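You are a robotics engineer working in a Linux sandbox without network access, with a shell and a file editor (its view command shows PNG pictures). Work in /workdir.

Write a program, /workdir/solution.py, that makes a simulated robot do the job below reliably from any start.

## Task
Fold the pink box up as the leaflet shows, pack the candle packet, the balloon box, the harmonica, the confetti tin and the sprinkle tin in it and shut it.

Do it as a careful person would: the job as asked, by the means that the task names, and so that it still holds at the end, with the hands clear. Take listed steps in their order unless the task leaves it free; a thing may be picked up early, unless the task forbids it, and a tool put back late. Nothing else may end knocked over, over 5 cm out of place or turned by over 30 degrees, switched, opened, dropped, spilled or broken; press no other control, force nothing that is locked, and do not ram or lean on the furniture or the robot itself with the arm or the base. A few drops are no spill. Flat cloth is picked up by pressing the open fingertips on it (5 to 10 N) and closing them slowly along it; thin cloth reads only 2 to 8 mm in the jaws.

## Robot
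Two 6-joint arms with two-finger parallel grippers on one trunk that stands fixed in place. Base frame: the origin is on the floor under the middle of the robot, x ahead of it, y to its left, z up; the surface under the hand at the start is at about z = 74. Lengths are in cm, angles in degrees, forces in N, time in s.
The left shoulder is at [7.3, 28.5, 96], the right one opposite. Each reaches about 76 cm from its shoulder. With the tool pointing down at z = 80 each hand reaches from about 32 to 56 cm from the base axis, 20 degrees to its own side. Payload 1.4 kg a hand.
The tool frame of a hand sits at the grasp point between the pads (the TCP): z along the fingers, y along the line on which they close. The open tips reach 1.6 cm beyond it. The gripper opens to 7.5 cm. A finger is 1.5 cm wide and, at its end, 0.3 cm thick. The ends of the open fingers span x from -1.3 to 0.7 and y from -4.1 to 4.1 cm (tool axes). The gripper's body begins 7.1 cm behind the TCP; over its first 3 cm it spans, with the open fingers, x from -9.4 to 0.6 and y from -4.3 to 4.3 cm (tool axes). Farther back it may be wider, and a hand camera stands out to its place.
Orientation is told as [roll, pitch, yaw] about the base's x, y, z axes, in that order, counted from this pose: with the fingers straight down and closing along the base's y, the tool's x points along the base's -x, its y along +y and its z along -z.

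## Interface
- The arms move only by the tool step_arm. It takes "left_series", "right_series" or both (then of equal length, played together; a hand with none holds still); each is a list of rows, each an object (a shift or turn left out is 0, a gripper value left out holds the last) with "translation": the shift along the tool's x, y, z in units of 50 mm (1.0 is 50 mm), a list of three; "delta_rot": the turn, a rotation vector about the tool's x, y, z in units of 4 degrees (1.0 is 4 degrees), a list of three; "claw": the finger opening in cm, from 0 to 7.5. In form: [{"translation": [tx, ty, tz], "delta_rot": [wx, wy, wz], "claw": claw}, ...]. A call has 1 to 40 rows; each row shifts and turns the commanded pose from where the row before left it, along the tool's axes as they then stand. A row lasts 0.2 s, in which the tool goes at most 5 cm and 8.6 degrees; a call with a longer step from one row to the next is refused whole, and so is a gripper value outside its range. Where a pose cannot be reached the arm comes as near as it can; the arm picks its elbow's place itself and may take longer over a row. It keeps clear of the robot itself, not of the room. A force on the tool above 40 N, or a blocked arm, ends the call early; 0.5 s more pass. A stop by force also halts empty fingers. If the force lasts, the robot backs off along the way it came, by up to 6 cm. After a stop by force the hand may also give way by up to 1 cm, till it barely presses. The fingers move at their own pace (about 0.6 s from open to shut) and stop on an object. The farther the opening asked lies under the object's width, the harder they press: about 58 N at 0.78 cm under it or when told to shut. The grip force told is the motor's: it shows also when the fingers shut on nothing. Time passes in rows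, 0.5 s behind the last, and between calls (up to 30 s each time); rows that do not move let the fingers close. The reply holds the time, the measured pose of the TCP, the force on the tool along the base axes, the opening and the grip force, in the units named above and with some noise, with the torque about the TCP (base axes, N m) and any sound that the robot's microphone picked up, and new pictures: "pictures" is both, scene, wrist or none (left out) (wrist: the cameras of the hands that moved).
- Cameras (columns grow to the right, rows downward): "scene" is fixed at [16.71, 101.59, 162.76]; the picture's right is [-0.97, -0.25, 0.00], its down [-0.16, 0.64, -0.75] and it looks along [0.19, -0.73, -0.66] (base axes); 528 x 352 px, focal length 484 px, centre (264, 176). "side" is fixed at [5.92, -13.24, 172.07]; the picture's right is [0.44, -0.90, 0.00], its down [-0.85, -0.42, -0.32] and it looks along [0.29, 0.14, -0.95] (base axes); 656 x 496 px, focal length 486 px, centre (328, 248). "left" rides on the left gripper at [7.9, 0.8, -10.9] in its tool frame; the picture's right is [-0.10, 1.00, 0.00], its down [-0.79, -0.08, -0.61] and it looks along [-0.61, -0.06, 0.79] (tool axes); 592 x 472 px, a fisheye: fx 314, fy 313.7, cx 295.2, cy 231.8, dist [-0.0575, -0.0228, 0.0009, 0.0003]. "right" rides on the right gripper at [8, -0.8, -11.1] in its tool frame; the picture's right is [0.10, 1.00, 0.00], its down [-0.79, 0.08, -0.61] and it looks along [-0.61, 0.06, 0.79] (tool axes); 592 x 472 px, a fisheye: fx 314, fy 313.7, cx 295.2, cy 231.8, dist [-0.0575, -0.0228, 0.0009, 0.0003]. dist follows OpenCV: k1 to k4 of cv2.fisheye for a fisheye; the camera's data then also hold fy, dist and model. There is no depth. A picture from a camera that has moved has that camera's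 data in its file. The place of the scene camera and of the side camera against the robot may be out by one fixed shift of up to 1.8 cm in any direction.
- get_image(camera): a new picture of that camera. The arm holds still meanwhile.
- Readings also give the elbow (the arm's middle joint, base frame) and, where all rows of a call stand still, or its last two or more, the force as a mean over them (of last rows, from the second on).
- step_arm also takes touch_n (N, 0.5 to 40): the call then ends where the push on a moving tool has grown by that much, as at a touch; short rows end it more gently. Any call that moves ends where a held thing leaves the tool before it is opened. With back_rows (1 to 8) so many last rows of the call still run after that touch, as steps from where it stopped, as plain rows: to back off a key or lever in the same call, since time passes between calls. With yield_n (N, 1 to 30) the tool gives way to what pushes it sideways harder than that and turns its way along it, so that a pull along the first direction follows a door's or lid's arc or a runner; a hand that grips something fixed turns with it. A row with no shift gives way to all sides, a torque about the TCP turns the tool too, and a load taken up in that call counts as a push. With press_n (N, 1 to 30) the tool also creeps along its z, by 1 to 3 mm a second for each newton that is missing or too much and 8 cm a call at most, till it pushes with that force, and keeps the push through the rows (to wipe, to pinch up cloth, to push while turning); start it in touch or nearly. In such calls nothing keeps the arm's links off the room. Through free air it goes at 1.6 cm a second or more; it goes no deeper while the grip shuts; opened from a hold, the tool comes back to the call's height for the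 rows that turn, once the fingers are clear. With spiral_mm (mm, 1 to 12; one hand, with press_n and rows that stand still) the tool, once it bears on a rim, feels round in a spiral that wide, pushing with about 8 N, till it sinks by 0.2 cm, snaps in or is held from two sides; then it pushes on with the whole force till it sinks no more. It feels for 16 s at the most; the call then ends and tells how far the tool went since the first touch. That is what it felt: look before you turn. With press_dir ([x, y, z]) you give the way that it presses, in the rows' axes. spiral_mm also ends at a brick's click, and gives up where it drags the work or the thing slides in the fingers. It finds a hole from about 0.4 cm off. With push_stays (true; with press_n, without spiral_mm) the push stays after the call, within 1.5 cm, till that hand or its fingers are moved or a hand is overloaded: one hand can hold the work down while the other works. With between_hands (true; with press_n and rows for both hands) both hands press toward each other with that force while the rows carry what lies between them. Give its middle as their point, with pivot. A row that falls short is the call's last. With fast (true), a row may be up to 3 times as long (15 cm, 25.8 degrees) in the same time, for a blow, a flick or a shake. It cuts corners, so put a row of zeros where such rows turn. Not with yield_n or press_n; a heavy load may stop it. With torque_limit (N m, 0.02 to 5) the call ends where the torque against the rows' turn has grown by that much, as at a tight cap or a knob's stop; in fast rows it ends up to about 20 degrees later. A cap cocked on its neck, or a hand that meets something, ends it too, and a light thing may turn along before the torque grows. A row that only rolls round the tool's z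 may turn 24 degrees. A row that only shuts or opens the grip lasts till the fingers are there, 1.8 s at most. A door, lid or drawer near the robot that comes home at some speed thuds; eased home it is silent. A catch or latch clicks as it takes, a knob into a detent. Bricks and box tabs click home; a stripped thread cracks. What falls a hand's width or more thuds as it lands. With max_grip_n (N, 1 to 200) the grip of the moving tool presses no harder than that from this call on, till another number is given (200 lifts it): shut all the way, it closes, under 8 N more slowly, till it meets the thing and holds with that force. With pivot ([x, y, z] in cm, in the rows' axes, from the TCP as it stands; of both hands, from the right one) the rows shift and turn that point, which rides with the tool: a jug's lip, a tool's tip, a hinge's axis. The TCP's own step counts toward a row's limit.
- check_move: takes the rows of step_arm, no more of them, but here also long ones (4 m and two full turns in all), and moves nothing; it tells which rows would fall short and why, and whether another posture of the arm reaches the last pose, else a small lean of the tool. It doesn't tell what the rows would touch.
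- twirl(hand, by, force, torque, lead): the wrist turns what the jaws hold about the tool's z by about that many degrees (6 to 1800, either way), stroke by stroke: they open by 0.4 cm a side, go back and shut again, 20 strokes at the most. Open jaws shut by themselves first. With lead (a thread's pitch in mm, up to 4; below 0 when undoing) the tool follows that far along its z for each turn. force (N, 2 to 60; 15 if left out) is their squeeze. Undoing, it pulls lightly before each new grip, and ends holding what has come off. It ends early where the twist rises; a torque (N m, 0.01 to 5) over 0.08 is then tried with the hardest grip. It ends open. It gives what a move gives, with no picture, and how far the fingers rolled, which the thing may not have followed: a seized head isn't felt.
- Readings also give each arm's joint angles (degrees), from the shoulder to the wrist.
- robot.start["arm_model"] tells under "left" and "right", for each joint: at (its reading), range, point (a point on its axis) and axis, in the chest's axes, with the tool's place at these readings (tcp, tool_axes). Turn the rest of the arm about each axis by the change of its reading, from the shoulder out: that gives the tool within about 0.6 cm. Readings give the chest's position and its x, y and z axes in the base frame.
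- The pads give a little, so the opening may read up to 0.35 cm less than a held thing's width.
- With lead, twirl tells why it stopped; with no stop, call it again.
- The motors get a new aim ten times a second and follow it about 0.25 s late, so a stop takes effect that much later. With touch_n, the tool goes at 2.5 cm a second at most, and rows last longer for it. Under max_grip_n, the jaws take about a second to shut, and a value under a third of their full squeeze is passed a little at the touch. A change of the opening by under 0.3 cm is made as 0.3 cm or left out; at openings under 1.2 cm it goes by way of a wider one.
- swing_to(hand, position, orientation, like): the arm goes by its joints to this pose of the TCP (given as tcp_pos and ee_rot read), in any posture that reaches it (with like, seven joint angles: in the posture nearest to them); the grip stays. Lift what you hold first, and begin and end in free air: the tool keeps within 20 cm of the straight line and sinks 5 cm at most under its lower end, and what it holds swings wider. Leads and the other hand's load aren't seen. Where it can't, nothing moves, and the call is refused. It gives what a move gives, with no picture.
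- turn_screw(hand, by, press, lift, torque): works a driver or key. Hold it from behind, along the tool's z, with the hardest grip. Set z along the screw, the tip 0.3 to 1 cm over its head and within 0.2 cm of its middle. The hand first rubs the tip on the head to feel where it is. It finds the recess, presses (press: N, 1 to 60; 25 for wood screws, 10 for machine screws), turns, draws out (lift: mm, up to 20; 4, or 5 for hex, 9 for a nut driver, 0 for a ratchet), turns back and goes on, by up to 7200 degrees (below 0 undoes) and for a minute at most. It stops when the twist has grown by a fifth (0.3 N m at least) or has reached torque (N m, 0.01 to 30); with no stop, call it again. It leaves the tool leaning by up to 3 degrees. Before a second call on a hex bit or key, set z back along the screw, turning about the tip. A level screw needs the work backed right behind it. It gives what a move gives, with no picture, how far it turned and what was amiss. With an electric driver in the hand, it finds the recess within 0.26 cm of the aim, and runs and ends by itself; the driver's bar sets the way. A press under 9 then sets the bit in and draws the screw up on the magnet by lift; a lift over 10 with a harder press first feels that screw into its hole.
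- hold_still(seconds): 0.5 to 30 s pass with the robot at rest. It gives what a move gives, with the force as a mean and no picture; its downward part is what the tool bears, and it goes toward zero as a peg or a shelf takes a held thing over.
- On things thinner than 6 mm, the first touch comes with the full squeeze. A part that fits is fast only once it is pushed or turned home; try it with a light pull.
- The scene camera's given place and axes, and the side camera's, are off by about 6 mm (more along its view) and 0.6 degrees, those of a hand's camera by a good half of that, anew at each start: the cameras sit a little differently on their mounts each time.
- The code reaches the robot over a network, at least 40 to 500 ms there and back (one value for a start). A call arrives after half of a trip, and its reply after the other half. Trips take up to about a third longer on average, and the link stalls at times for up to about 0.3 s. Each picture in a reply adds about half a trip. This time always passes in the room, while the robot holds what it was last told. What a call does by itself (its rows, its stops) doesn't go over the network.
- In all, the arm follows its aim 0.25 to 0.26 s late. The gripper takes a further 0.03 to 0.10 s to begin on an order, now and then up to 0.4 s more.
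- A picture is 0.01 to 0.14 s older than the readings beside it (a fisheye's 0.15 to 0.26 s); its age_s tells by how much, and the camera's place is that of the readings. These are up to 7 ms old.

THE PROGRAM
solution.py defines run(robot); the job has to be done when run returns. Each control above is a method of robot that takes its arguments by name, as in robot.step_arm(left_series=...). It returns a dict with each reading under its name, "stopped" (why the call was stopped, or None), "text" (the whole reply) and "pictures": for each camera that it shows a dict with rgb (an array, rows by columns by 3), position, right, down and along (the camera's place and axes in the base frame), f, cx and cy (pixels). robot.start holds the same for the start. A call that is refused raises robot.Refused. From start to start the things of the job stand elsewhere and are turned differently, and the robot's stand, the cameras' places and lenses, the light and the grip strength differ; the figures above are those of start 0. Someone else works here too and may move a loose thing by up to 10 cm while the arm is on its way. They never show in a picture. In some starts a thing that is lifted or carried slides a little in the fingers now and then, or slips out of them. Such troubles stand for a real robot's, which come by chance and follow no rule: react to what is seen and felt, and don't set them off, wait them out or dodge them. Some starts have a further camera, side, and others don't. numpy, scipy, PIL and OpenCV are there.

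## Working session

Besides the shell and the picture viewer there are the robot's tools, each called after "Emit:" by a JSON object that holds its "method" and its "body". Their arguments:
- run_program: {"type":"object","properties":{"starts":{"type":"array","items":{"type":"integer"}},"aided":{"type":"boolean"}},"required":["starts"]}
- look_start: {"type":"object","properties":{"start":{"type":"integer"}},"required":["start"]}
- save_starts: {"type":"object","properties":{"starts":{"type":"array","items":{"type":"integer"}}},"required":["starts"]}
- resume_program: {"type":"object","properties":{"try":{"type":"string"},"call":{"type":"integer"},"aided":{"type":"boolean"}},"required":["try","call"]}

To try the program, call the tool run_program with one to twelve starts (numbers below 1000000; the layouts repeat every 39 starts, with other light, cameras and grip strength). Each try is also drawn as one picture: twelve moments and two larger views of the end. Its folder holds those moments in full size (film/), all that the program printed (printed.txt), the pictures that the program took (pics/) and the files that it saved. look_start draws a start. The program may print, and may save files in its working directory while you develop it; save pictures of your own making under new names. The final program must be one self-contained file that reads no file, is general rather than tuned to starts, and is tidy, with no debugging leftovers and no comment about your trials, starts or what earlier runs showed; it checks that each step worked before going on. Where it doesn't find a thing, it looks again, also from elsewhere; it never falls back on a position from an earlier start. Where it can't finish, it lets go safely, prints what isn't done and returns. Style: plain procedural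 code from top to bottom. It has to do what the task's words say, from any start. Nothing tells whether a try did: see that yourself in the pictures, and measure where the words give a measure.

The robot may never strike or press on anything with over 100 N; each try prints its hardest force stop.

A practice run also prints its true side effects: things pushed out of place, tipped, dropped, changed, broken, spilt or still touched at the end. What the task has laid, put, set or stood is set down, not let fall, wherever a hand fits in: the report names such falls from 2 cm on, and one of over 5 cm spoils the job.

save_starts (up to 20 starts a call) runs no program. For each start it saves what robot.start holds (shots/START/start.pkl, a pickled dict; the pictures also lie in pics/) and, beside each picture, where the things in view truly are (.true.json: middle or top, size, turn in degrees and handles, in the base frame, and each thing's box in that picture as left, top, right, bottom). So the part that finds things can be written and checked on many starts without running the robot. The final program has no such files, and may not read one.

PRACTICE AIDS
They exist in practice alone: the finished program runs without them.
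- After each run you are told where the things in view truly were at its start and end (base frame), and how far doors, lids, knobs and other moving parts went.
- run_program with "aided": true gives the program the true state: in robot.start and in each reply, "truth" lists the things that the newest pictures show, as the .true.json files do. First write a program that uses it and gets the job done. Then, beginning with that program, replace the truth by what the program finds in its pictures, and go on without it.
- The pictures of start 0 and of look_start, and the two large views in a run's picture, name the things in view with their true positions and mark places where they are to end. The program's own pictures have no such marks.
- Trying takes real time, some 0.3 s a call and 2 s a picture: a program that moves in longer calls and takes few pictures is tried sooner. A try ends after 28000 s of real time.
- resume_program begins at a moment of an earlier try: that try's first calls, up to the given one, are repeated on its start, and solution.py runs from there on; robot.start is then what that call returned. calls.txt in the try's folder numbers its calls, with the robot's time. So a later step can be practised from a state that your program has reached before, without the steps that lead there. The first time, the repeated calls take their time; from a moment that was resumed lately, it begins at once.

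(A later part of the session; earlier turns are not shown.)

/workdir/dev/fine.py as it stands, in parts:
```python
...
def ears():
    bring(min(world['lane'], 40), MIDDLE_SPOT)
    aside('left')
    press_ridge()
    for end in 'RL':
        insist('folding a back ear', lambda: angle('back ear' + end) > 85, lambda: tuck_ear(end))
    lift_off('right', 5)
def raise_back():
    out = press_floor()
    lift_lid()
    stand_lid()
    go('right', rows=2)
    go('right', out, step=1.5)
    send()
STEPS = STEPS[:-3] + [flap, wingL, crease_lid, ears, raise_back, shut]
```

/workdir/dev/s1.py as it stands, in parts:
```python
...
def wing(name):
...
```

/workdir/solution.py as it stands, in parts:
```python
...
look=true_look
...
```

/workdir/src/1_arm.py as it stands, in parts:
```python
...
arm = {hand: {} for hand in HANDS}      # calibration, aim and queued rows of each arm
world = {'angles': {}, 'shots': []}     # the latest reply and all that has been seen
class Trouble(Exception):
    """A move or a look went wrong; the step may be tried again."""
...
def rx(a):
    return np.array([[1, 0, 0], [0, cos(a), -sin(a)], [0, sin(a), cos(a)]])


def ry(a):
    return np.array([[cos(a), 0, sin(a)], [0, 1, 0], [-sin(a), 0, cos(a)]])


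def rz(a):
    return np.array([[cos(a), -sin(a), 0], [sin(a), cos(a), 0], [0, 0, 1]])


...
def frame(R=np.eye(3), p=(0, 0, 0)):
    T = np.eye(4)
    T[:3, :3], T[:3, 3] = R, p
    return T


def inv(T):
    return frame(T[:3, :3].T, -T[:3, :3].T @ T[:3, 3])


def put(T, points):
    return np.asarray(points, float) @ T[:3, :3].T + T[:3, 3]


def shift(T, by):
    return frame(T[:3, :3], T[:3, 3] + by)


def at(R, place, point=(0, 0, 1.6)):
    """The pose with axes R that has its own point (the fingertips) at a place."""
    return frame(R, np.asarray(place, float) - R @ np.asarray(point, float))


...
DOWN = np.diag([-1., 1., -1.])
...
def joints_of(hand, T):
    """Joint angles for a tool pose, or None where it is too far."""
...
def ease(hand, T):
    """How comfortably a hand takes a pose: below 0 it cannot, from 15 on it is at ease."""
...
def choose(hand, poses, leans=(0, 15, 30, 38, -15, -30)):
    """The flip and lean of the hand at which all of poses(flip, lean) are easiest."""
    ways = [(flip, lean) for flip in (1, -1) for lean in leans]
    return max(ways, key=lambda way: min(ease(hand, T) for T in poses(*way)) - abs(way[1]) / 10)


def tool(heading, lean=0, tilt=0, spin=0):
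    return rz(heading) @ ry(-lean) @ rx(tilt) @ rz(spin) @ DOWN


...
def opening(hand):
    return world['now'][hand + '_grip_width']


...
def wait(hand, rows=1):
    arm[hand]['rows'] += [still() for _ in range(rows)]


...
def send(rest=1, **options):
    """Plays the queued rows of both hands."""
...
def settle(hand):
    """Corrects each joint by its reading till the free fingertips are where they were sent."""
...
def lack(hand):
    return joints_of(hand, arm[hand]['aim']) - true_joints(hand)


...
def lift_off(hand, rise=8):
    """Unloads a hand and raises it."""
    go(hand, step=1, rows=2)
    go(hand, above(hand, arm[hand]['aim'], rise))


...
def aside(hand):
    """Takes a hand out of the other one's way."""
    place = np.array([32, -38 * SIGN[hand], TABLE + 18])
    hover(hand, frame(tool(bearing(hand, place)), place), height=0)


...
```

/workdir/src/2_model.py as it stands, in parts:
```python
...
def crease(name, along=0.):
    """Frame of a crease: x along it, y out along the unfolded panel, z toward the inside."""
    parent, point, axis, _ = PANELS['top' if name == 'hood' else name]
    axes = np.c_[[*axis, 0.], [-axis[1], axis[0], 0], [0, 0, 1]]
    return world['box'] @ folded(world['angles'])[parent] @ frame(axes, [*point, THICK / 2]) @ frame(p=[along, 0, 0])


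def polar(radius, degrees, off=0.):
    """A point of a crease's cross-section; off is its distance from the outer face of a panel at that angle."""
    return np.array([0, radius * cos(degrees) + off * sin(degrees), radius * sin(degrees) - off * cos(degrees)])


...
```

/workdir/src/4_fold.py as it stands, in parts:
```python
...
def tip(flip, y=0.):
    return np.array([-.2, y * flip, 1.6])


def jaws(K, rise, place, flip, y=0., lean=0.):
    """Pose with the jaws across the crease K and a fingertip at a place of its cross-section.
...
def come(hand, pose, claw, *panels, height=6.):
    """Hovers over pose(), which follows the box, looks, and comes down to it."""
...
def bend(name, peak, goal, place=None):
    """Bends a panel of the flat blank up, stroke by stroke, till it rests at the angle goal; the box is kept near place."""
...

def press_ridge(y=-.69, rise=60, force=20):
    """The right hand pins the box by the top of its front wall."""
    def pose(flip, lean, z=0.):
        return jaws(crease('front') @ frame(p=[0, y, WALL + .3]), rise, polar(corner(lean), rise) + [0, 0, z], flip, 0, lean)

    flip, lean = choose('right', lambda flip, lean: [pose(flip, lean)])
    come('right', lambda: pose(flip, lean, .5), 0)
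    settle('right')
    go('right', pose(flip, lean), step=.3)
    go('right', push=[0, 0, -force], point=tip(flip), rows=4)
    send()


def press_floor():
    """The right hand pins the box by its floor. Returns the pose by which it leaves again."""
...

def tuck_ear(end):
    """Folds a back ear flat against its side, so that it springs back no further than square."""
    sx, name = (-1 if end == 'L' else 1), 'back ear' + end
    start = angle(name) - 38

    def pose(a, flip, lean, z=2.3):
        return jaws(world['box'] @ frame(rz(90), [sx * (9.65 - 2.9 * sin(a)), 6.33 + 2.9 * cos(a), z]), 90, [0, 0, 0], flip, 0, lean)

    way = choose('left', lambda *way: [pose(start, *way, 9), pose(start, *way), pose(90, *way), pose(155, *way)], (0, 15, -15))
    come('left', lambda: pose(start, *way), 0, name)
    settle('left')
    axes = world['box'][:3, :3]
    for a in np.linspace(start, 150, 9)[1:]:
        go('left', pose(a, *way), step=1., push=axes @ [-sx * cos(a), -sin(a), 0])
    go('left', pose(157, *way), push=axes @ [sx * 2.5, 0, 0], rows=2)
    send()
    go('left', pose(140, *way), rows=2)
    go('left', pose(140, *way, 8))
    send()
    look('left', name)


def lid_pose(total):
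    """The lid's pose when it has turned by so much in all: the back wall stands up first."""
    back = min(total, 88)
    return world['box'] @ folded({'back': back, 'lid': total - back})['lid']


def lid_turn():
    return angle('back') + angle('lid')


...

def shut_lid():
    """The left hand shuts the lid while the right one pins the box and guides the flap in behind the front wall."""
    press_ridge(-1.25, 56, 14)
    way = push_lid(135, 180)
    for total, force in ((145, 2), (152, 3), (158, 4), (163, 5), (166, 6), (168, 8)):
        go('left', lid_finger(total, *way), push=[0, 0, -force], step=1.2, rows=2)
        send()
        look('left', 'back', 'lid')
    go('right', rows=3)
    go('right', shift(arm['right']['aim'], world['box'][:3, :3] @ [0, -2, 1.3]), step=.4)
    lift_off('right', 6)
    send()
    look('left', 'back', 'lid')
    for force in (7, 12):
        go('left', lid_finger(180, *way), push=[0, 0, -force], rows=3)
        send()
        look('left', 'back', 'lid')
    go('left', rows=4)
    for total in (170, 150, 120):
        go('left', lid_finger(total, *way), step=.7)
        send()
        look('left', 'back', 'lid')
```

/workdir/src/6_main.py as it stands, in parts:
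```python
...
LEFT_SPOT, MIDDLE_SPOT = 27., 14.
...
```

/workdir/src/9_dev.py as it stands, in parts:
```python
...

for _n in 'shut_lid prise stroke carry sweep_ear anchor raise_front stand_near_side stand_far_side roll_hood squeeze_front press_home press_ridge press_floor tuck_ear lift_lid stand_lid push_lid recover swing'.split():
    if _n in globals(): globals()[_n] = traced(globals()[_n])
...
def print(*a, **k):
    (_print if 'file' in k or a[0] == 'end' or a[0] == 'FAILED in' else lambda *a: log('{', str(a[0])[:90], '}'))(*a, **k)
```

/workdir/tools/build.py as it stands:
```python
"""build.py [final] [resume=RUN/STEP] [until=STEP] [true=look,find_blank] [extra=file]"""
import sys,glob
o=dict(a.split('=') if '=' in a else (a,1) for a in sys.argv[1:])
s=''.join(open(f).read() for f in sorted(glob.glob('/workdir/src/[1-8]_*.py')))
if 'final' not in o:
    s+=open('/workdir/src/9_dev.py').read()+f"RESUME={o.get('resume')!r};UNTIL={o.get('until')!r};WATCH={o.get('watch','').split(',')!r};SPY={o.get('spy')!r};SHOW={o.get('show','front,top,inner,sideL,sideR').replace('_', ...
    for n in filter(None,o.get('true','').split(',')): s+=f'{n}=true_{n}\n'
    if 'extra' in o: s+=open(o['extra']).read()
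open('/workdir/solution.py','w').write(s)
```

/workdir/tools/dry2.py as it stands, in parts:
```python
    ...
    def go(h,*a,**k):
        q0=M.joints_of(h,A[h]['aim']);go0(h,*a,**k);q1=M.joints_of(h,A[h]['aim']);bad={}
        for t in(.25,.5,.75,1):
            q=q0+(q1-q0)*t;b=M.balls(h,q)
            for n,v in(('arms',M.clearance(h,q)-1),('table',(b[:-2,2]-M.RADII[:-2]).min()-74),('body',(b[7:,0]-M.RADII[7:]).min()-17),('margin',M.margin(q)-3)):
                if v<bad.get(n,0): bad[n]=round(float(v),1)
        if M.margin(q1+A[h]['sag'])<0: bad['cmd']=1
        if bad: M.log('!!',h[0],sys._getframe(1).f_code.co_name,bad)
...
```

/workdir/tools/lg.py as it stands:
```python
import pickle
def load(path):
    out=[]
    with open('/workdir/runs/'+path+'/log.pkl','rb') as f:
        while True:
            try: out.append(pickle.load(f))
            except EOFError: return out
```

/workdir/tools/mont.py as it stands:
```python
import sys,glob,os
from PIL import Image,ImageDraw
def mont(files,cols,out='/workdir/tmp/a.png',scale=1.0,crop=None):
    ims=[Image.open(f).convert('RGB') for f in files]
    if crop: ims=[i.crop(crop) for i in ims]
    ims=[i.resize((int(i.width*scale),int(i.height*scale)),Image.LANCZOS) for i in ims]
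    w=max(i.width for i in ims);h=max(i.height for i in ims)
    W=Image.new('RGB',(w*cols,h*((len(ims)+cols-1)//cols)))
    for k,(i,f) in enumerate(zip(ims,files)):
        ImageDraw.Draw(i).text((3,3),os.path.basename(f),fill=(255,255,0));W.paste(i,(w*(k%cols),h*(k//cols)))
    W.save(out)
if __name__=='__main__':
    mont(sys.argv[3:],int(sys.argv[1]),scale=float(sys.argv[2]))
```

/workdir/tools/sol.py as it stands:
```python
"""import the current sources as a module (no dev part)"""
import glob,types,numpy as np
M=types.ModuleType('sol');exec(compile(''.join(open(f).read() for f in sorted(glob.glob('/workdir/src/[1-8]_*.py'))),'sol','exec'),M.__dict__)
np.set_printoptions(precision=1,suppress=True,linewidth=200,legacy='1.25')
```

View /workdir/start0/pics/000_side.png

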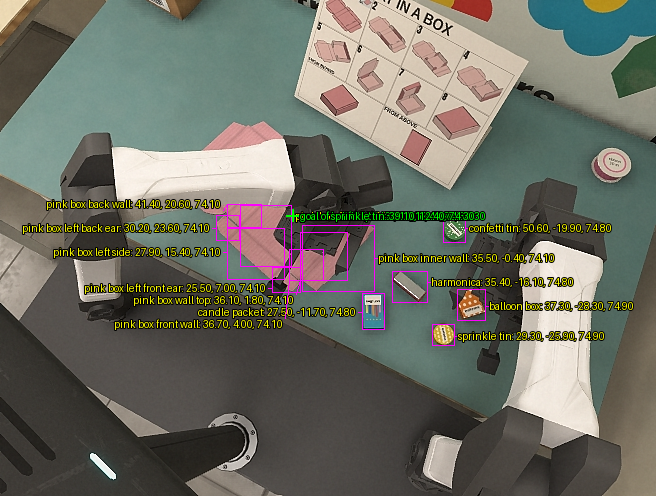

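```bash
cd /workdir
python - <<'E'
import re
p='src/4_fold.py'; s=open(p).read()
i=s.index('def shut_lid():')
s=s[:i]+'''def lid_jaws(total, flip, x=-6.8, claw=4.8, tilt=30, off=0.):
    """Pose of the left hand with one fingertip on the outside of the lid and the other beside the near wing."""
    rise = np.interp(total, (30, 130, 180), (55, 65, 80))
    place = put(inv(world['box']) @ lid_pose(total), [x, 23, 0]) - polar(3.4, max(total, rise + 23), -np.interp(total, (70, 130), (.9, .3)) - off)
    return world['box'] @ at(rx(rise - 90) @ ry(-tilt) @ rz(90 * flip) @ DOWN, place, tip(flip, -claw / 2))


def shut_lid():
    """The left hand shuts the lid and guides the near wing in, while the right one pins the box."""
    press_ridge(force=22)
    across = world['box'][:3, 0]
    go('right', push=[0, 0, -22] - 2 * across, rows=2)
    send()
    flip, _ = choose('left', lambda flip, _: [lid_jaws(total, flip) for total in (lid_turn(), 100, 150)], (0,))
    come('left', lambda: lid_jaws(lid_turn(), flip, off=2.5), 4.8, 'back', 'lid')
    go('left', lid_jaws(lid_turn(), flip, off=1), step=1.5)
    for total in np.linspace(lid_turn(), 124, 9)[1:]:
        go('left', lid_jaws(total, flip), push=lid_pose(total)[:3, 2] * 2, step=1.2)
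    send()
    extra = np.zeros(6)
    for total, x, side in ((124, -5.7, 3), (124, -4.9, 4.5), (128, -4.9, 4.5), (136, -4.9, 4.5), (144, -4.9, 4.5), (151, -4.9, 4.5)):
        go('left', lid_jaws(total, flip, x), push=lid_pose(total)[:3, 2] * 2 + side * across, more=extra, step=.6, rows=3)
        send()
        extra = extra + .6 * lack('left')
    go('left', lid_jaws(152, flip, -4.9, 6.5, 15), push=lid_pose(152)[:3, 2] * 2, claw=6.5, step=.6, rows=3)
    send()
    lift_off('right', 3)
    aside('right')
    for total, force in ((160, 2), (168, 3), (175, 4), (180, 8), (180, 20), (180, 2), (176, 0), (170, 0), (160, 0), (145, 0)):
        go('left', lid_jaws(total, flip, -4.9, 6.5, 15), push=[0, 0, -force], point=tip(flip, -3.25), step=.7, rows=3)
        send()
    lift_off('left', 4)
    look('left', 'back', 'lid')
'''
open(p,'w').write(s)
E
cat > dev/b1.py <<'E'
exec(open('/workdir/dev/fine.py').read())
def flap(): bend('flap', 160, 96, (world['lane'], MIDDLE_SPOT))
def wingL(): bend('wingL', 125, 56, (world['lane'], MIDDLE_SPOT))
def crease_lid(): bend('wingR', 160, 87, (world['lane'], MIDDLE_SPOT))
STEPS = STEPS[:10] + [flap, wingL, crease_lid, ears, raise_back, shut]
E
cat tools/dry2.py; python tools/build.py true=look,find_blank resume=104_start32/flap extra=dev/b1.py watch=shut_lid show=back,lid,flap,wingL,wingR spy=scene; python -c "
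import pickle; print(pickle.load(open('runs/104_start32/flap.ck','rb'))[2])"
```

```text
"""Kinematics-only dry run of the dev build: dry2.py START..."""
import sys,os,types;sys.path.insert(0,'/workdir/tools');os.chdir('/workdir/tmp')
import numpy as np,common
def one(s):
    M=types.ModuleType('sol');exec(compile(open('/workdir/solution.py').read(),'solution.py','exec'),M.__dict__);M.DRY=True
    st=common.start(s);st['truth']=list(common.truth(s).values());A,W=M.arm,M.world
    class Fake:
        Refused=KeyError;start=st
        def reply(f):
            r={'stopped':None}
            for h in M.HANDS:
                q=M.joints_of(h,A[h]['aim'])-A[h]['offset'];T=M.pose_of(h,q)
                r.update({h+'_tcp_pos':T[:3,3],h+'_ee_rot':M.Rotation.from_matrix(T[:3,:3]@M.DOWN).as_euler('xyz',degrees=True),h+'_joint angles':np.insert(q,2,0),h+'_grip_width':max(A[h]['claw'],.2),h+'_contact_force':[0,0,0],h+'_grasp_force':10})
            return r
        def step_arm(f,**k):
            for h in M.HANDS:
                for r in k.get(h+'_series',[]): assert np.linalg.norm(r['translation'])<1 and np.linalg.norm(r['delta_rot'])<2.14,r
            return f.reply()
        def swing_to(f,**k): return f.reply()
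        def hold_still(f,**k): return f.reply()
        def get_image(f,camera): return {'pictures':{camera:st['pictures'][camera]}}
    go0=M.go
    def go(h,*a,**k):
        q0=M.joints_of(h,A[h]['aim']);go0(h,*a,**k);q1=M.joints_of(h,A[h]['aim']);bad={}
        for t in(.25,.5,.75,1):
            q=q0+(q1-q0)*t;b=M.balls(h,q)
            for n,v in(('arms',M.clearance(h,q)-1),('table',(b[:-2,2]-M.RADII[:-2]).min()-74),('body',(b[7:,0]-M.RADII[7:]).min()-17),('margin',M.margin(q)-3)):
                if v<bad.get(n,0): bad[n]=round(float(v),1)
        if M.margin(q1+A[h]['sag'])<0: bad['cmd']=1
        if bad: M.log('!!',h[0],sys._getframe(1).f_code.co_name,bad)
    M.go=go;G=W['angles']
    M.look=lambda h,*n:M.send()
    M.fit_camera=lambda p,c:(c,[],np.zeros(0))
    def after(n,fn):
        f=getattr(M,n)
        def w(*a,**k): r=f(*a,**k);fn(r,*a);return r
        setattr(M,n,w)
    key=lambda n:'top' if n=='hood' else n
    after('prise',lambda r,n,*a:G.update({key(n):7}))
    after('stroke',lambda r,n,*a:(G.update({key(n):.55*(r-10)+(12 if r>111 else 0)-(15 if r>150 and G[key(n)]<55 else 0)+8*(n=='hood')}),M.log(len(A['left']['rows']))))
    after('sweep_ear',lambda r,e:G.update({'front ear'+e:70}));after('tuck_ear',lambda r,e:G.update({'back ear'+e:92}))
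    after('raise_front',lambda r:G.update(front=88));after('stand_far_side',lambda r:G.update(sideL=76,sideR=76))
    after('squeeze_front',lambda r:G.update(front=90,top=90,inner=90,sideL=90,sideR=90));after('lift_lid',lambda r:G.update(back=28));after('stand_lid',lambda r:G.update(back=45,lid=10))
    if os.path.exists('/workdir/tools/dry_more.py'): exec(open('/workdir/tools/dry_more.py').read(),dict(locals(),**globals()))
    M.run(Fake());print(s,open('trace.txt').read())
for s in sys.argv[1:]: one(int(s))
317
```

```bash
cd /workdir && python tools/build.py true=look,find_blank extra=dev/b1.py && python tools/dry2.py 32 | tail -4 | cut -c1-900; python tools/build.py true=look,find_blank resume=104_start32/flap extra=dev/b1.py watch=shut_lid show=back,lid,flap,wingL,wingR spy=scene
```

```text
SQUEEZED 140: squeeze_front 
CLOSE_FRONT 154: press_home 
FLAP 158: prise(flap) stroke(flap) 0 stroke(flap) >60 0 stroke(flap) >120 0 stroke(flap) >161 0 stroke(flap) >161 0 stroke(flap) >161 0 stroke(flap) >160 0 stroke(flap) >161 0 stroke(flap) >161 0 stroke(flap) >161 0 stroke(flap) >160 0 stroke(flap) >161 0 stroke(flap) >161 0 
FAILED folding the flap ['                ~~~~^^^^^^^^^^^^^^^^^^^^^^^^^^^^^^^^^^^^^^^^^^^^^^^', "    insist(f'folding the {name}', done, action, tries=14)", '  File "solution.py", line 482, in insist'] 
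```

```bash
cd /workdir && sed -i 's/(12 if r>111 else 0)/(12 if r>111 else 0)+(8 if r>150 else 0)/' tools/dry2.py; python tools/build.py true=look,find_blank extra=dev/b1.py && python tools/dry2.py 32 | tail -4 | cut -c1-900; python tools/build.py true=look,find_blank resume=104_start32/flap extra=dev/b1.py watch=shut_lid show=back,lid,flap,wingL,wingR spy=scene
```

```text
CREASE_LID 188: prise(wingR) stroke(wingR) 0 stroke(wingR) >60 0 stroke(wingR) >160 0 
EARS 203: press_ridge tuck_ear(R) tuck_ear(L) 
RAISE_BACK 219: press_floor lift_lid stand_lid push_lid 
SHUT 229: shut_lid press_ridge 
```

Emit:
{"method": "resume_program", "body": {"try": "104_start32", "call": 317, "aided": true}}

```text
start 32: the program ran to its end; ended at 1047 s after 113 calls; force stops 1, the hardest at 195 N; side effects: none; picture: runs/105_start32/film.png
truly, at the start (base frame, cm): pink box middle [44.0, 9.8, 74.1], turned 15.0 degrees; candle packet middle [54.3, -30.5, 74.8], turned 23.0 degrees; pink box inside top [44.0, 9.9, 74.3], turned 15.0 degrees; balloon box middle [54.0, -11.6, 74.9], turned -99.0 degrees; harmonica middle [36.4, -12.3, 74.8], turned 165.0 degrees; confetti tin middle [40.0, -21.0, 74.8], turned 108.0 degrees; sprinkle tin middle [51.5, -20.6, 74.9], turned 158.0 degrees; pink box left side middle [32.8, 6.7, 74.1], turned to 0.0 degrees (shut 90.0, open 0.0); pink box left back ear middle [30.6, 14.9, 74.1], turned to 0.0 degrees (shut 90.0, open 0.0); pink box left front ear middle [35.1, -1.7, 74.1], turned to 0.0 degrees (shut 90.0, open 0.0); pink box back wall middle [41.7, 18.1, 74.1], turned to -0.0 degrees (shut 90.0, open 0.0); pink box left lid wing middle [29.3, 23.3, 74.1], turned to 0.0 degrees (shut 90.0, open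 0.0); pink box front wall middle [46.3, 1.4, 74.1], turned to -0.0 degrees (shut 90.0, open 0.0); pink box lid middle [39.6, 25.9, 74.1], turned to -0.0 degrees (shut 90.0, open 0.0); pink box wall top middle [46.9, -0.8, 74.1], turned to -0.0 degrees (shut 90.0, open 0.0); pink box inner wall middle [47.5, -2.9, 74.1], turned to 0.0 degrees (shut 90.0, open 0.0)
truly, at the end (base frame, cm): pink box middle [38.9, 6.6, 74.1], turned 3.0 degrees; candle packet middle [54.3, -30.5, 74.8], turned 23.0 degrees; pink box inside top [38.9, 6.8, 74.3], turned 3.0 degrees; balloon box middle [54.0, -11.6, 74.9], turned -99.0 degrees; harmonica middle [36.4, -12.3, 74.8], turned 165.0 degrees; confetti tin middle [40.0, -21.0, 74.8], turned 108.0 degrees; sprinkle tin middle [51.5, -20.6, 74.9], turned 158.0 degrees; pink box wall top middle [39.3, 0.2, 78.0], turned to 90.9 degrees (shut 90.0, open 0.0); pink box inner wall middle [39.3, 0.6, 76.1], turned to 88.0 degrees (shut 90.0, open 0.0); pink box front wall middle [39.3, -0.1, 76.1], turned to 89.2 degrees (shut 90.0, open 0.0); pink box left front ear middle [32.1, -0.2, 76.1], turned to 89.5 degrees (shut 90.0, open 0.0); pink box left side middle [29.3, 6.0, 76.1], turned to 89.0 degrees (shut 90.0, open 0.0); pink box lid flap middle [37.9, 23.9, 86.0], turned to 98.9 degrees (shut 90.0, open 0.0); pink box left back ear middle [31.1, 12.4, 76.1], turned to 91.8 degrees (shut 90.0, open 0.0); pink box back wall middle [38.5, 14.8, 75.4], turned to 38.4 degrees (shut 90.0, open 0.0); pink box right side middle [48.6, 7.1, 76.1], turned to 89.0 degrees (shut 90.0, open 0.0)
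truly, parts that move: pink box left side turns from 90 (shut) to 0 (open) degrees: 0 at the start, 0 to 89 on the way, 89 at the end; pink box left back ear turns from 90 (shut) to 0 (open) degrees: 0 at the start, 0 to 172 on the way, 91.8 at the end; pink box left front ear turns from 90 (shut) to 0 (open) degrees: 0 at the start, 0 to 89.5 on the way, 89.5 at the end; pink box back wall turns from 90 (shut) to 0 (open) degrees: -0 at the start, -0.5 to 90.7 on the way, 38.4 at the end; pink box left lid wing turns from 90 (shut) to 0 (open) degrees: 0 at the start, 0 to 90.2 on the way, 67.2 at the end; pink box front wall turns from 90 (shut) to 0 (open) degrees: -0 at the start, -0 to 89.2 on the way, 89.2 at the end; pink box lid turns from 90 (shut) to 0 (open) degrees: -0 at the start, -0.1 to 21 on the way, 6.5 at the end; pink box wall top turns from 90 (shut) to 0 (open) degrees: -0 at the start, -0 to 91 on the way, 90.9 at the end
FAILED in shut 427 stopped in row 7 (right hand): the force on the tool passed its limit at 195 N (the readings are fro
```

```bash
cd /workdir && cat runs/105_start32/trace.txt | cut -c1-600; ls runs/105_start32/pics | tail -12
```

```text
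WINGL 317: [319 wL=0 @41,14/0] [321 wL=0 @41,14/0] prise(wingL) [330 wL=13 @41,14/0] stroke(wingL) >54 [333 wL=20 @41,14/0] stroke(wingL) >111 [336 wL=37 @42,14/-4] stroke(wingL) >125 [339 wL=67 @42,14/-4] 
CREASE_LID 340: [342 wR=0 @42,14/-4] [344 wR=0 @42,14/-4] prise(wingR) [351 wR=3 @42,14/-3] prise(wingR) [360 wR=12 @41,14/-3] stroke(wingR) >52 [363 wR=20 @41,14/-3] stroke(wingR) >110 [366 wR=34 @39,13/3] stroke(wingR) >160 [370 wR=91 @39,13/4] 
EARS 371: press_ridge [374 @39,13/4] tuck_ear(R) [381 beR=0 @39,13/4] [388 beR=92 @39,13/4] tuck_ear(L) [390 beL=0 @39,13/4] [397 beL=92 @39,13/4] 
RAISE_BACK 398: press_floor [400 @39,13/4] lift_lid [403 back=0 lid? @39,13/4] [409 back=13 lid? @39,13/4] stand_lid push_lid [411 back=13 lid? @39,13/4] [414 back=42 lid? @39,13/4] 
SHUT 415: shut_lid press_ridge 
  <417 lid=6 flap=99 wR=91 @38.7,12.8/4 t0 r [ 0.1 -6.1 10.7] F [-2. -1. -1.] w0.0> [418 @39,13/4] 
  <420 lid=6 flap=99 @38.7,12.8/4 t0 r [-0.1 -6.1  4.9] F [ 1.  0. -1.] w0.0> 
  <422 lid=6 flap=99 @38.7,12.8/4 t0 r [-0.1 -6.1  4.6] F [2. 0. 0.] w0.0> 
  <424 lid=6 flap=99 @38.7,12.8/4 t0 r [-0.4 -6.1  4.4] F [-2. -1.  1.] w0.0> 
  <426 lid=6 flap=99 @38.7,12.8/4 t0 r [-0.4 -6.1  4.6] F [-2. -1.  0.] w0.0> <STOP 427 stopped in row 7 (right hand): the force on the tool passed its limit > 
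FAILED stopped in row 7 (right hand): the force on the tool passed its limit at 195 N (the readings are from after the stop); the commanded pose is now the measured one ['    ~~~~^^', "    _send(*a, **k); h = hands[0]; robot.get_image(camera=SPY or h); t = true_angles(); b = truth().get('pink box'); n = world['now']", '  File "solution.py", line 365, in send'] recover 
478_scene.json
478_scene.png
479_right.json
479_right.png
481_scene.json
481_scene.png
483_scene.json
483_scene.png
485_scene.json
485_scene.png
487_scene.json
487_scene.png
```

```bash
cd /workdir && python tools/calls.py 105_start32 right 419 430 | cut -c1-260; cat tools/calls.py; python tools/mont.py 2 1 runs/105_start32/pics/483_scene.png runs/105_start32/pics/487_scene.png
```

```text
419 5 [39.4  5.3 80.6] F [-1. -0.  1.] w 0.0 g 35 dq None  
421 2 [39.2  5.5 80.2] F [-2. -1. -0.] w 0.0 g 35 dq None  
423 2 [39.   5.5 80.1] F [ 2.  1. -1.] w 0.0 g 34 dq None  
425 2 [38.9  5.5 80.4] F [ 2.  1. -0.] w 0.0 g 35 dq None  
427 10 [37.8  3.4 76.3] F [-1. -0.  1.] w 0.0 g 0 dq None stopped in row 7 (right hand): the force 
429 10 [37.7  3.1 83.7] F [ 0.  0. -1.] w 1.5 g 0 dq [-0.3 -1.  -1.2  0.8 -0.8 -0.1]  
"""calls.py RUN HAND FROM TO: per call reading, force, joint error of command"""
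import sys;sys.path.insert(0,'/workdir/tools')
from lg import load
from sol import *
run,h,a,b=sys.argv[1],sys.argv[2],int(sys.argv[3]),int(sys.argv[4]);cmd=None
import pickle,glob
for e in load(run):
    if e[0]!='call':continue
    r=e[4]
    if e[2]=='swing_to' and e[3]['hand']==h:
        o=e[3]['orientation'];cmd=M.frame(M.rz(o[2])@M.ry(o[1])@M.rx(o[0])@M.DOWN,e[3]['position'])
    rows=e[3].get(h+'_series',[]) if e[2]=='step_arm' else []
    for row in rows: cmd=None if cmd is None else cmd@M.row_pose(row)
    if a<=e[1]<=b and rows:
        q=np.delete(np.array(r[h+'_joint angles']),2);qc=None if cmd is None else M.joints_of(h,cmd)
        print(e[1],len(rows),np.array(r[h+'_tcp_pos']),'F',np.array(r[h+'_contact_force']).round(),'w',r[h+'_grip_width'],'g',round(r[h+'_grasp_force']),'dq',None if qc is None else qc-q,(r['stopped'] or '')[:40],r.get('heard') or '')
    if r.get('stopped'):
        o=r[h+'_ee_rot'];cmd=M.frame(M.rz(o[2])@M.ry(o[1])@M.rx(o[0])@M.DOWN,r[h+'_tcp_pos'])
```

View /workdir/tmp/a.png

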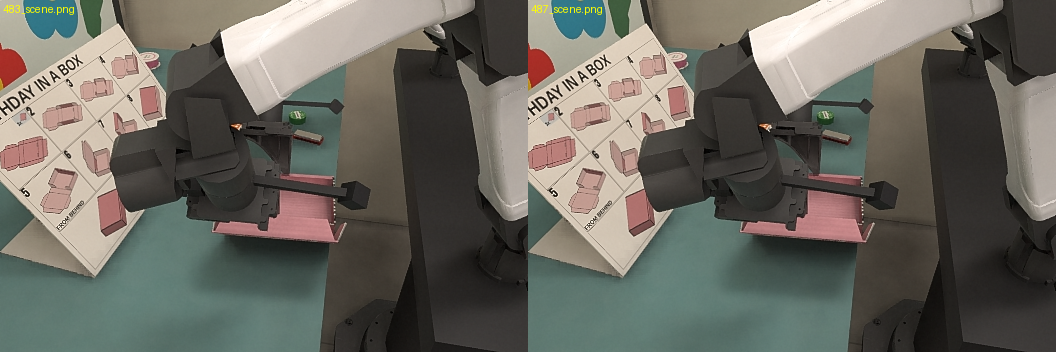

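```bash
cd /workdir && cat > tmp/q.py <<'E'
import sys;sys.path.insert(0,'/workdir/tools')
from lg import load
import numpy as np
for e in load('105_start32'):
    if e[0]=='call' and e[2]=='step_arm' and (e[1] in (373,375,376,377,378,379) or 415<=e[1]<=427):
        r=e[4]; print(e[1],[k for k in e[3]],len(e[3].get('right_series',[])),r['right_tcp_pos'],r['right_ee_rot'],r['right_joint angles'],r['right_contact_force'],[ (k,v) for k,v in r.items() if 'reach' in k])
        if e[1]==427: print(r['text'][:900])
E
python tmp/q.py | cut -c1-900
```

```text
373 ['right_series'] 22 [39.34, 5.71, 86.43] [30.7, 3.6, 4.5] [35.1, 48.3, 0.0, 69.1, 48.5, 62.2, 35.1] [-1.4, -1.6, 0.0] []
375 ['right_series'] 5 [39.34, 5.86, 80.65] [30.9, 3.4, 4.5] [35.3, 53.0, 0.0, 74.3, 38.4, 62.2, 35.3] [0.1, -0.9, 0.3] []
376 ['right_series'] 2 [39.17, 5.75, 80.33] [30.7, 3.8, 4.5] [35.3, 53.3, 0.0, 74.6, 38.3, 62.2, 35.3] [0.9, -0.1, 1.5] []
377 ['right_series'] 2 [39.11, 5.7, 80.22] [30.5, 4.1, 4.5] [35.3, 53.5, 0.0, 74.3, 38.6, 62.2, 35.3] [-1.3, -0.7, 0.5] []
378 ['right_series'] 2 [39.22, 5.79, 80.39] [30.6, 3.9, 4.5] [35.3, 53.4, 0.0, 74.2, 38.6, 62.1, 35.3] [1.1, -0.3, -0.4] []
379 ['right_series'] 10 [39.18, 5.41, 78.96] [29.0, 3.2, 4.7] [35.4, 54.5, 0.0, 74.9, 37.4, 63.8, 34.6] [0.3, 1.3, 19.3] []
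415 ['right_series'] 12 [39.21, 7.54, 82.2] [27.3, 3.8, 4.5] [37.8, 55.3, 0.0, 64.8, 47.0, 65.5, 37.0] [2.3, 0.6, -0.7] []
416 ['right_series'] 4 [39.56, 5.24, 86.44] [30.7, 3.2, 4.3] [34.6, 47.8, 0.0, 70.0, 48.0, 62.3, 34.7] [2.1, 1.3, 1.4] []
419 ['right_series'] 5 [39.35, 5.27, 80.57] [31.0, 3.3, 4.6] [34.7, 52.4, 0.0, 75.6, 37.9, 61.9, 34.5] [-1.0, -0.5, 0.6] []
421 ['right_series'] 2 [39.21, 5.45, 80.24] [30.8, 3.8, 4.6] [34.9, 53.2, 0.0, 75.1, 38.0, 61.9, 34.8] [-1.9, -0.6, -0.5] []
423 ['right_series'] 2 [38.95, 5.47, 80.13] [30.8, 3.9, 4.7] [35.2, 53.0, 0.0, 75.8, 37.5, 61.9, 35.0] [1.8, 0.8, -1.4] []
425 ['right_series'] 2 [38.9, 5.47, 80.37] [30.7, 4.0, 4.7] [35.2, 52.6, 0.0, 75.8, 38.0, 61.9, 35.0] [1.9, 0.8, -0.4] []
427 ['right_series'] 10 [37.83, 3.36, 76.26] [24.6, 6.0, 4.2] [35.1, 55.9, 0.0, 77.9, 37.9, 66.0, 34.0] [-1.0, -0.5, 1.1] []
time_s: 1041.6
left_tcp_pos: [36.89, 33.27, 93.75]
left_ee_rot: [-31.6, 0.4, 6.8]
left_contact_force: [-0.8, 0.3, -0.2]
left_moment: [0.04, -0.04, 0.01]
left_grip_width: 0.0
left_grasp_force: 39.0
left_joint angles: [-19.9, 24.2, 0.0, 90.7, 73.5, 59.4, -15.3]
left_elbow: [18.09, 34.4, 120.09]
right_tcp_pos: [37.83, 3.36, 76.26]
right_ee_rot: [24.6, 6.0, 4.2]
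right_contact_force: [-1.0, -0.5, 1.1]
right_moment: [0.05, -0.01, 0.01]
right_grip_width: 0.0
right_grasp_force: 0.1
right_joint angles: [35.1, 55.9, 0.0, 77.9, 37.9, 66.0, 34.0]
right_elbow: [25.49, -16.3, 110.8]
right joints allow a turn about the tool's z of: [80.0, -160.0]
chest position: [0.0, -0.0, 96.0]
chest axes: [[1.0, 0.0, 0.0], [0.0, 1.0, 0.0], [0.0, 0.0, 1.0]]
stops so far: 1, the hardest at 195 N
stopped in row 7 (right hand): the force on the tool passed its limit at 195 N (the readings are from after the stop); the c
```

```bash
cd /workdir
cat > tmp/q.py <<'E'
import sys;sys.path.insert(0,'/workdir/tools')
from sol import *
import numpy as np
M.world['angles']=dict(sideL=89,sideR=89,front=89,top=90,inner=88)
M.arm['left']['aim']=M.frame(M.tool(20),[32,38,92]); M.arm['right']['aim']=M.frame(M.tool(-20),[32,-38,92])
for bx,by in((37,14),(40,14),(44,14),(40,8),(44,8),(40,2)):
    M.world['box']=M.frame(p=[bx,by,74])
    for flip in(1,-1):
        out=[]
        for lean in(20,30,40,50,60):
            T=M.jaws(M.crease('sideR',3),90,[0,0,2.6],flip,0,lean);q=M.joints_of('right',T)
            out.append((round(M.ease('right',T)),round(M.ease('right',M.shift(T,[0,0,4])))))
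        print(bx,by,flip,out, None if q is None else q.round())
E
python tmp/q.py
```

```text
37 14 1 [(-11, -11), (-11, -11), (-12, -12), (-15, -15), (-21, -21)] [ 30.  65.  89. -15.  41. 139.]
37 14 -1 [(-99, -99), (15, 15), (15, 15), (15, 15), (-6, 15)] [ 34.  57.  85.  -6.  44. -37.]
40 14 1 [(-9, -9), (-9, -9), (-10, -10), (-13, -13), (-19, -19)] [ 28.  69.  79.  -7.  40. 137.]
40 14 -1 [(-99, -99), (-99, -99), (15, 15), (15, 15), (-6, 15)] [ 32.  62.  75.   1.  43. -39.]
44 14 1 [(-99, -99), (-6, -8), (-8, -8), (-10, -10), (-16, -16)] [ 26.  76.  62.   5.  39. 134.]
44 14 -1 [(-99, -99), (-99, -99), (-99, -99), (15, 12), (-6, 15)] [ 30.  70.  56.  13.  41. -41.]
40 8 1 [(-3, -3), (-2, -2), (-3, -3), (-5, -5), (-10, -10)] [ 21.  65.  86.  -4.  36. 128.]
40 8 -1 [(0, -99), (15, 15), (15, 15), (15, 15), (-6, 15)] [ 26.  56.  84.   2.  39. -46.]
44 8 1 [(-1, -1), (0, 0), (-1, -1), (-3, -3), (-10, -8)] [ 20.  72.  70.   8.  35. 126.]
44 8 -1 [(-99, -99), (-99, -99), (15, 14), (15, 15), (-6, 15)] [ 24.  64.  68.  13.  38. -48.]
40 2 1 [(3, 3), (5, 5), (5, 5), (4, 4), (-10, 1)] [ 14.  63.  90.   4.  33. 117.]
40 2 -1 [(15, 15), (15, 15), (15, 15), (15, 15), (-6, 15)] [ 19.  53.  90.   7.  35. -55.]
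```

```bash
cd /workdir && python - <<'E'
p='src/4_fold.py'; s=open(p).read()
i=s.index('def press_ridge('); j=s.index('def tuck_ear(')
s=s[:i]+'''def side_grip(out=0.):
    return jaws(crease('sideR', 2.1 + out), 90, [0, 0, 3 + out], -1, 0, 45)


def hold_side():
    """The right hand takes the far side near the front, clear of the lid's way, and holds the box down."""
    come('right', lambda: side_grip(1.5), 3., height=4)
    settle('right')
    go('right', side_grip(), step=.6)
    go('right', claw=0)
    wait('right', 3)
    send()
    if not .03 < opening('right') < 1:
        raise Trouble('the side is not between the fingers')
    go('right', push=[0, 0, -10], rows=3)
    send()


def free_side():
    go('right', rows=3)
    go('right', claw=2.5)
    wait('right', 2)
    go('right', side_grip(2), step=1)
    go('right', side_grip(6))
    send()


'''+s[j:]
s=s.replace('''    press_ridge(force=22)
    across = world['box'][:3, 0]
    go('right', push=[0, 0, -22] - 2 * across, rows=2)
    send()
''','''    hold_side()
    across = world['box'][:3, 0]
    go('right', push=[0, 0, -10] - 2 * across, rows=2)
    send()
''').replace("(144, -4.9, 4.5), (151, -4.9, 4.5)","(142, -4.9, 4.5), (148, -4.9, 4.5)").replace('''    go('left', lid_jaws(152, flip, -4.9, 6.5, 15), push=lid_pose(152)[:3, 2] * 2, claw=6.5, step=.6, rows=3)
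    send()
    lift_off('right', 3)
''','''    go('left', lid_jaws(148, flip, -4.9, 6.5, 15), push=lid_pose(148)[:3, 2], claw=6.5, step=.6, rows=3)
    send()
    free_side()
''')
open(p,'w').write(s)
p='src/6_main.py'; s=open(p).read()
s=s.replace("    press_ridge()\n","    hold_side()\n").replace("""    lift_off('right', 5)
    out = press_floor()
""","").replace("""    go('right', rows=2)
    go('right', out, step=1.5)
    send()
""","    free_side()\n")
open(p,'w').write(s)
p='dev/fine.py'; s=open(p).read()
s=s.replace("    press_ridge()\n","    hold_side()\n").replace("""    lift_off('right', 5)
""","").replace("    out = press_floor()\n","").replace("""    go('right', rows=2)
    go('right', out, step=1.5)
    send()
""","    free_side()\n")
open(p,'w').write(s)
E
sed -i 's/press_ridge press_floor/hold_side free_side/' src/9_dev.py
python tools/build.py true=look,find_blank extra=dev/b1.py && python tools/dry2.py 32 | tail -3 | cut -c1-900; python tools/build.py true=look,find_blank resume=105_start32/crease_lid extra=dev/b1.py watch=shut_lid show=back,lid,flap,wingL,wingR spy=scene; python -c "
import pickle; print(pickle.load(open('runs/105_start32/crease_lid.ck','rb'))[2])"
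```

```text
EARS 203: hold_side tuck_ear(R) !! l tuck_ear {'arms': -0.3} !! l tuck_ear {'arms': -1.4} !! l tuck_ear {'arms': -1.6} !! l tuck_ear {'arms': -1.5} !! l tuck_ear {'arms': -1.3} tuck_ear(L) 
RAISE_BACK 219: lift_lid stand_lid push_lid free_side 
SHUT 227: shut_lid hold_side free_side 
371
```

```bash
cd /workdir && sed -i 's/pose(155, \*way)\], (0, 15, -15))/pose(155, *way)], (0, 15, 25, 35))/' src/4_fold.py && python tools/build.py true=look,find_blank extra=dev/b1.py && python tools/dry2.py 32 | tail -3 | cut -c1-900; python tools/build.py true=look,find_blank resume=105_start32/crease_lid extra=dev/b1.py watch=shut_lid show=back,lid,flap,wingL,wingR spy=scene
```

```text
EARS 203: hold_side tuck_ear(R) tuck_ear(L) 
RAISE_BACK 219: lift_lid stand_lid push_lid free_side 
SHUT 227: shut_lid hold_side free_side 
```

Emit:
{"method": "resume_program", "body": {"try": "105_start32", "call": 371, "aided": true}}

```text
start 32: the program ran to its end; ended at 1164 s after 133 calls; force stops 0; side effects: none; picture: runs/106_start32/film.png
truly, at the start (base frame, cm): pink box middle [44.0, 9.8, 74.1], turned 15.0 degrees; candle packet middle [54.3, -30.5, 74.8], turned 23.0 degrees; pink box inside top [44.0, 9.9, 74.3], turned 15.0 degrees; balloon box middle [54.0, -11.6, 74.9], turned -99.0 degrees; harmonica middle [36.4, -12.3, 74.8], turned 165.0 degrees; confetti tin middle [40.0, -21.0, 74.8], turned 108.0 degrees; sprinkle tin middle [51.5, -20.6, 74.9], turned 158.0 degrees; pink box left side middle [32.8, 6.7, 74.1], turned to 0.0 degrees (shut 90.0, open 0.0); pink box left back ear middle [30.6, 14.9, 74.1], turned to 0.0 degrees (shut 90.0, open 0.0); pink box left front ear middle [35.1, -1.7, 74.1], turned to 0.0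 degrees (shut 90.0, open 0.0); pink box back wall middle [41.7, 18.1, 74.1], turned to -0.0 degrees (shut 90.0, open 0.0); pink box left lid wing middle [29.3, 23.3, 74.1], turned to 0.0 degrees (shut 90.0, open 0.0); pink box front wall middle [46.3, 1.4, 74.1], turned to -0.0 degrees (shut 90.0, open 0.0); pink box lid middle [39.6, 25.9, 74.1], turned to -0.0 degrees (shut 90.0, open 0.0); pink box wall top middle [46.9, -0.8, 74.1], turned to -0.0 degrees (shut 90.0, open 0.0); pink box inner wall middle [47.5, -2.9, 74.1], turned to 0.0 degrees (shut 90.0, open 0.0)
truly, at the end (base frame, cm): pink box middle [44.2, 1.5, 74.1], turned 47.0 degrees; candle packet middle [54.3, -30.5, 74.8], turned 23.0 degrees; pink box inside top [44.1, 1.6, 74.3], turned 47.0 degrees; balloon box middle [54.0, -11.6, 74.9], turned -99.0 degrees; harmonica middle [36.4, -12.3, 74.8], turned 165.0 degrees; confetti tin middle [40.0, -21.0, 74.8], turned 108.0 degrees; sprinkle tin middle [51.5, -20.6, 74.9], turned 158.0 degrees; pink box right lid wing middle [44.4, 13.8, 83.7], turned to 90.9 degrees (shut 90.0, open 0.0); pink box lid flap middle [37.9, 7.4, 89.3], turned to 99.1 degrees (shut 90.0, open 0.0); pink box lid middle [37.2, 8.1, 83.3], turned to 34.7 degrees (shut 90.0, open 0.0); pink box right back ear middle [44.7, 11.2, 76.1], turned to 91.2 degrees (shut 90.0, open 0.0); pink box back wall middle [38.4, 6.9, 75.7], turned to 50.6 degrees (shut 90.0, open 0.0); pink box right side middle [50.8, 8.6, 76.1], turned to 89.3 degrees (shut 90.0, open 0.0); pink box left side middle [37.7, -5.6, 76.1], turned to 88.9 degrees (shut 90.0, open 0.0); pink box left lid wing middle [31.5, 0.0, 83.7], turned to 67.2 degrees (shut 90.0, open 0.0); pink box left back ear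 middle [34.6, 0.3, 76.1], turned to 91.8 degrees (shut 90.0, open 0.0)
truly, parts that move: pink box left side turns from 90 (shut) to 0 (open) degrees: 0 at the start, 0 to 89.5 on the way, 88.9 at the end; pink box left back ear turns from 90 (shut) to 0 (open) degrees: 0 at the start, 0 to 172 on the way, 91.8 at the end; pink box left front ear turns from 90 (shut) to 0 (open) degrees: 0 at the start, 0 to 89.5 on the way, 89.5 at the end; pink box back wall turns from 90 (shut) to 0 (open) degrees: -0 at the start, -0.1 to 73.3 on the way, 50.6 at the end; pink box left lid wing turns from 90 (shut) to 0 (open) degrees: 0 at the start, 0 to 120 on the way, 67.2 at the end; pink box front wall turns from 90 (shut) to 0 (open) degrees: -0 at the start, -0 to 89.2 on the way, 89.2 at the end; pink box lid turns from 90 (shut) to 0 (open) degrees: -0 at the start, -0.8 to 69.8 on the way, 34.7 at the end; pink box wall top turns from 90 (shut) to 0 (open) degrees: -0 at the start, -0 to 90.8 on the way, 90.7 at the end
end 504 {'sL': 89, 'feL': 90, 'beL': 92, 'fr': 89, 'top': 91, 'in': 88, 'back': 51, 'lid': 35, 'wL': 67, 'sR': 89, 'feR': 90, 'beR': 91, 'wR': 91, 'flap': 99}
```

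```bash
cd /workdir && cat runs/106_start32/trace.txt | cut -c1-400
```

```text
EARS 371: hold_side [374 @39,13/4] tuck_ear(R) [382 beR=0 @39,13/4] [389 beR=91 @39,13/4] tuck_ear(L) [391 beL=0 @39,13/3] [398 beL=6 @39,13/5] tuck_ear(L) [400 beL=6 @39,13/5] [407 beL=13 @39,13/5] tuck_ear(L) [409 beL=13 @39,13/5] [416 beL=25 @39,13/5] tuck_ear(L) [418 beL=25 @39,13/5] [424 beL=92 @39,13/5] 
RAISE_BACK 424: lift_lid [426 back? lid=-0 @39,13/4] [433 back=11 lid=-1 @39,13/4] stand_lid push_lid [435 back? lid=-1 @39,13/4] [438 back=42 lid=6 @39,13/4] free_side 
SHUT 439: shut_lid hold_side 
  <441 lid=6 flap=99 wL=67 wR=91 @39.0,13.0/3 t0 r [ 9.4 -3.6  8.4] F [-1.  1. -1.] w3.0> [442 @39,13/3] 
  <444 back=41 lid=6 flap=99 wL=67 @39.0,13.0/3 t0 r [ 9.5 -3.6  4.5] F [ 0.  1. -1.] w3.0> 
  <446 back=41 lid=6 flap=99 wL=67 @39.0,13.0/3 t0 r [ 9.4 -3.6  4.2] F [-0.  1. -0.] w3.0> 
  <448 lid=6 flap=99 wL=67 wR=91 @39.0,13.0/3 t0 r [ 9.5 -3.8  4.1] F [-1. -1.  1.] w3.0> 
  <450 lid=6 flap=99 wL=67 wR=91 @39.0,13.0/3 t0 r [ 9.6 -3.8  4.3] F [-2. -1.  1.] w3.0> 
  <452 back=41 lid=6 flap=99 wL=67 @38.9,13.2/3 t0 r [ 9.8 -2.3  3.1] F [ 2.  2. -1.] w0.2> 
  <454 back=41 lid=6 flap=99 wL=67 @38.9,13.2/2 t0 r [ 9.7 -2.4  2.8] F [  2.   1. -12.] w0.2> 
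  <456 back=41 lid=6 flap=99 wL=67 @38.9,13.2/2 t0 r [ 9.5 -2.4  2.7] F [ -3.   0. -13.] w0.2> 
  <458 back=41 lid=6 flap=99 wL=67 @38.9,13.2/2 t0 l [-9.1 19.9 12.9] F [-1. -0. -1.] w4.8> [459 back=41 lid=6 @39,13/2] 
  <461 lid=22 wL=67 wR=91 @38.7,13.0/3 t0 l [-8.7  3.3 10. ] F [ 0. -4. -1.] w4.8> 
  <463 lid=22 flap=102 wL=84 wR=91 @38.7,13.0/3 t0 l [-7.3  3.1 10.4] F [ 4. -4. -0.] w4.9> 
  <465 lid=22 flap=102 wL=97 wR=91 @38.8,13.0/3 t0 l [-6.9  3.2 10.3] F [ 8. -6. -4.] w4.9> 
  <467 lid=22 flap=101 wL=105 wR=91 @38.9,13.0/3 t0 l [-6.8  3.1 10.2] F [  8. -10.  -7.] w4.9> 
  <469 lid=23 flap=101 wL=110 wR=91 @39.7,11.9/3 t0 l [-6.8  3.1 10. ] F [  8. -13. -11.] w4.9> 
  <471 lid=25 flap=99 wL=118 wR=91 @40.1,11.1/4 t0 l [-6.7  3.1  9.9] F [ 10. -17. -16.] w5.0> 
  <473 lid=70 flap=56 wL=120 wR=91 @40.3,10.9/5 t0 l [-6.6  4.2  8.5] F [  4. -15. -13.] w5.0> 
  <475 lid=46 wL=67 wR=91 @40.2,11.1/4 t0 l [-9.2  4.   7.8] F [ 0. -3. -1.] w6.5> free_side 
  <477 back=58 lid=39 flap=99 wL=67 @40.6,5.6/28 t0 r [ 7.2 -4.5  8.8] F [-4.  0.  1.] w2.5> 
  <479 back=58 lid=39 flap=99 wL=67 wR=91 @40.7,5.6/28 t0 r [-29.7 -34.8  16.3] F [-2.  0. -0.] w2.5> 
  <481 back=63 lid=46 flap=99 wL=67 wR=91 @40.7,5.4/28 t0 l [-6.1 10.4  6.1] F [ 1. -0. -1.] w6.5> 
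  <483 back=65 lid=53 flap=99 wL=67 wR=91 @40.7,5.4/28 t0 l [-6.5 10.1  4.8] F [-1. -2. -1.] w6.5> 
  <485 back=70 lid=52 flap=99 wL=67 wR=91 @40.8,5.2/29 t0 l [-6.6 11.   3.3] F [-1. -1. -1.] w6.5> 
  <487 back=73 lid=51 flap=99 wL=67 wR=91 @40.8,5.0/29 t0 l [-7.5 12.4  1.8] F [-1. -2. -0.] w6.5> 
  <489 back=56 lid=37 flap=99 wL=67 wR=91 @41.6,4.1/35 t0 l [-8.6 19.2 -0.1] F [ 0.  0. -1.] w6.5> 
  <491 back=56 lid=37 flap=99 wL=67 wR=91 @44.0,1.7/46 t0 l [-2.8 16.6  2.9] F [-1. -1. -0.] w6.5> 
  <493 back=56 lid=37 flap=99 wL=67 wR=91 @44.2,1.5/47 t0 l [-2.  16.3  3.9] F [0. 1. 0.] w6.5> 
  <495 back=54 lid=36 flap=99 wL=67 wR=91 @44.2,1.5/47 t0 l [-2.  16.4  4.9] F [ 0.  2. -0.] w6.5> 
  <497 back=51 lid=35 flap=99 wL=67 wR=91 @44.2,1.5/47 t0 l [-1.8 16.7  6.3] F [0. 3. 0.] w6.5> 
  <499 back=51 lid=35 flap=99 wL=67 wR=91 @44.2,1.5/47 t0 l [-1.  17.3  8.4] F [1. 2. 0.] w6.5> 
  <501 back=51 lid=35 flap=99 wL=67 wR=91 @44.2,1.5/47 t0 l [-1.  17.6 12.4] F [0. 0. 0.] w6.5> [502 back=51 lid=35 @44,2/47] 
```

```bash
cd /workdir && ls runs/106_start32/pics | grep scene.png | sed -n '10,18p' | tr '\n' ' '; cd runs/106_start32/pics; f=($(ls *scene.png)); python /workdir/tools/mont.py 2 1 $PWD/${f[9]} $PWD/${f[13]}
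```

```text
523_scene.png 525_scene.png 527_scene.png 529_scene.png 531_scene.png 533_scene.png 535_scene.png 537_scene.png 539_scene.png 
```

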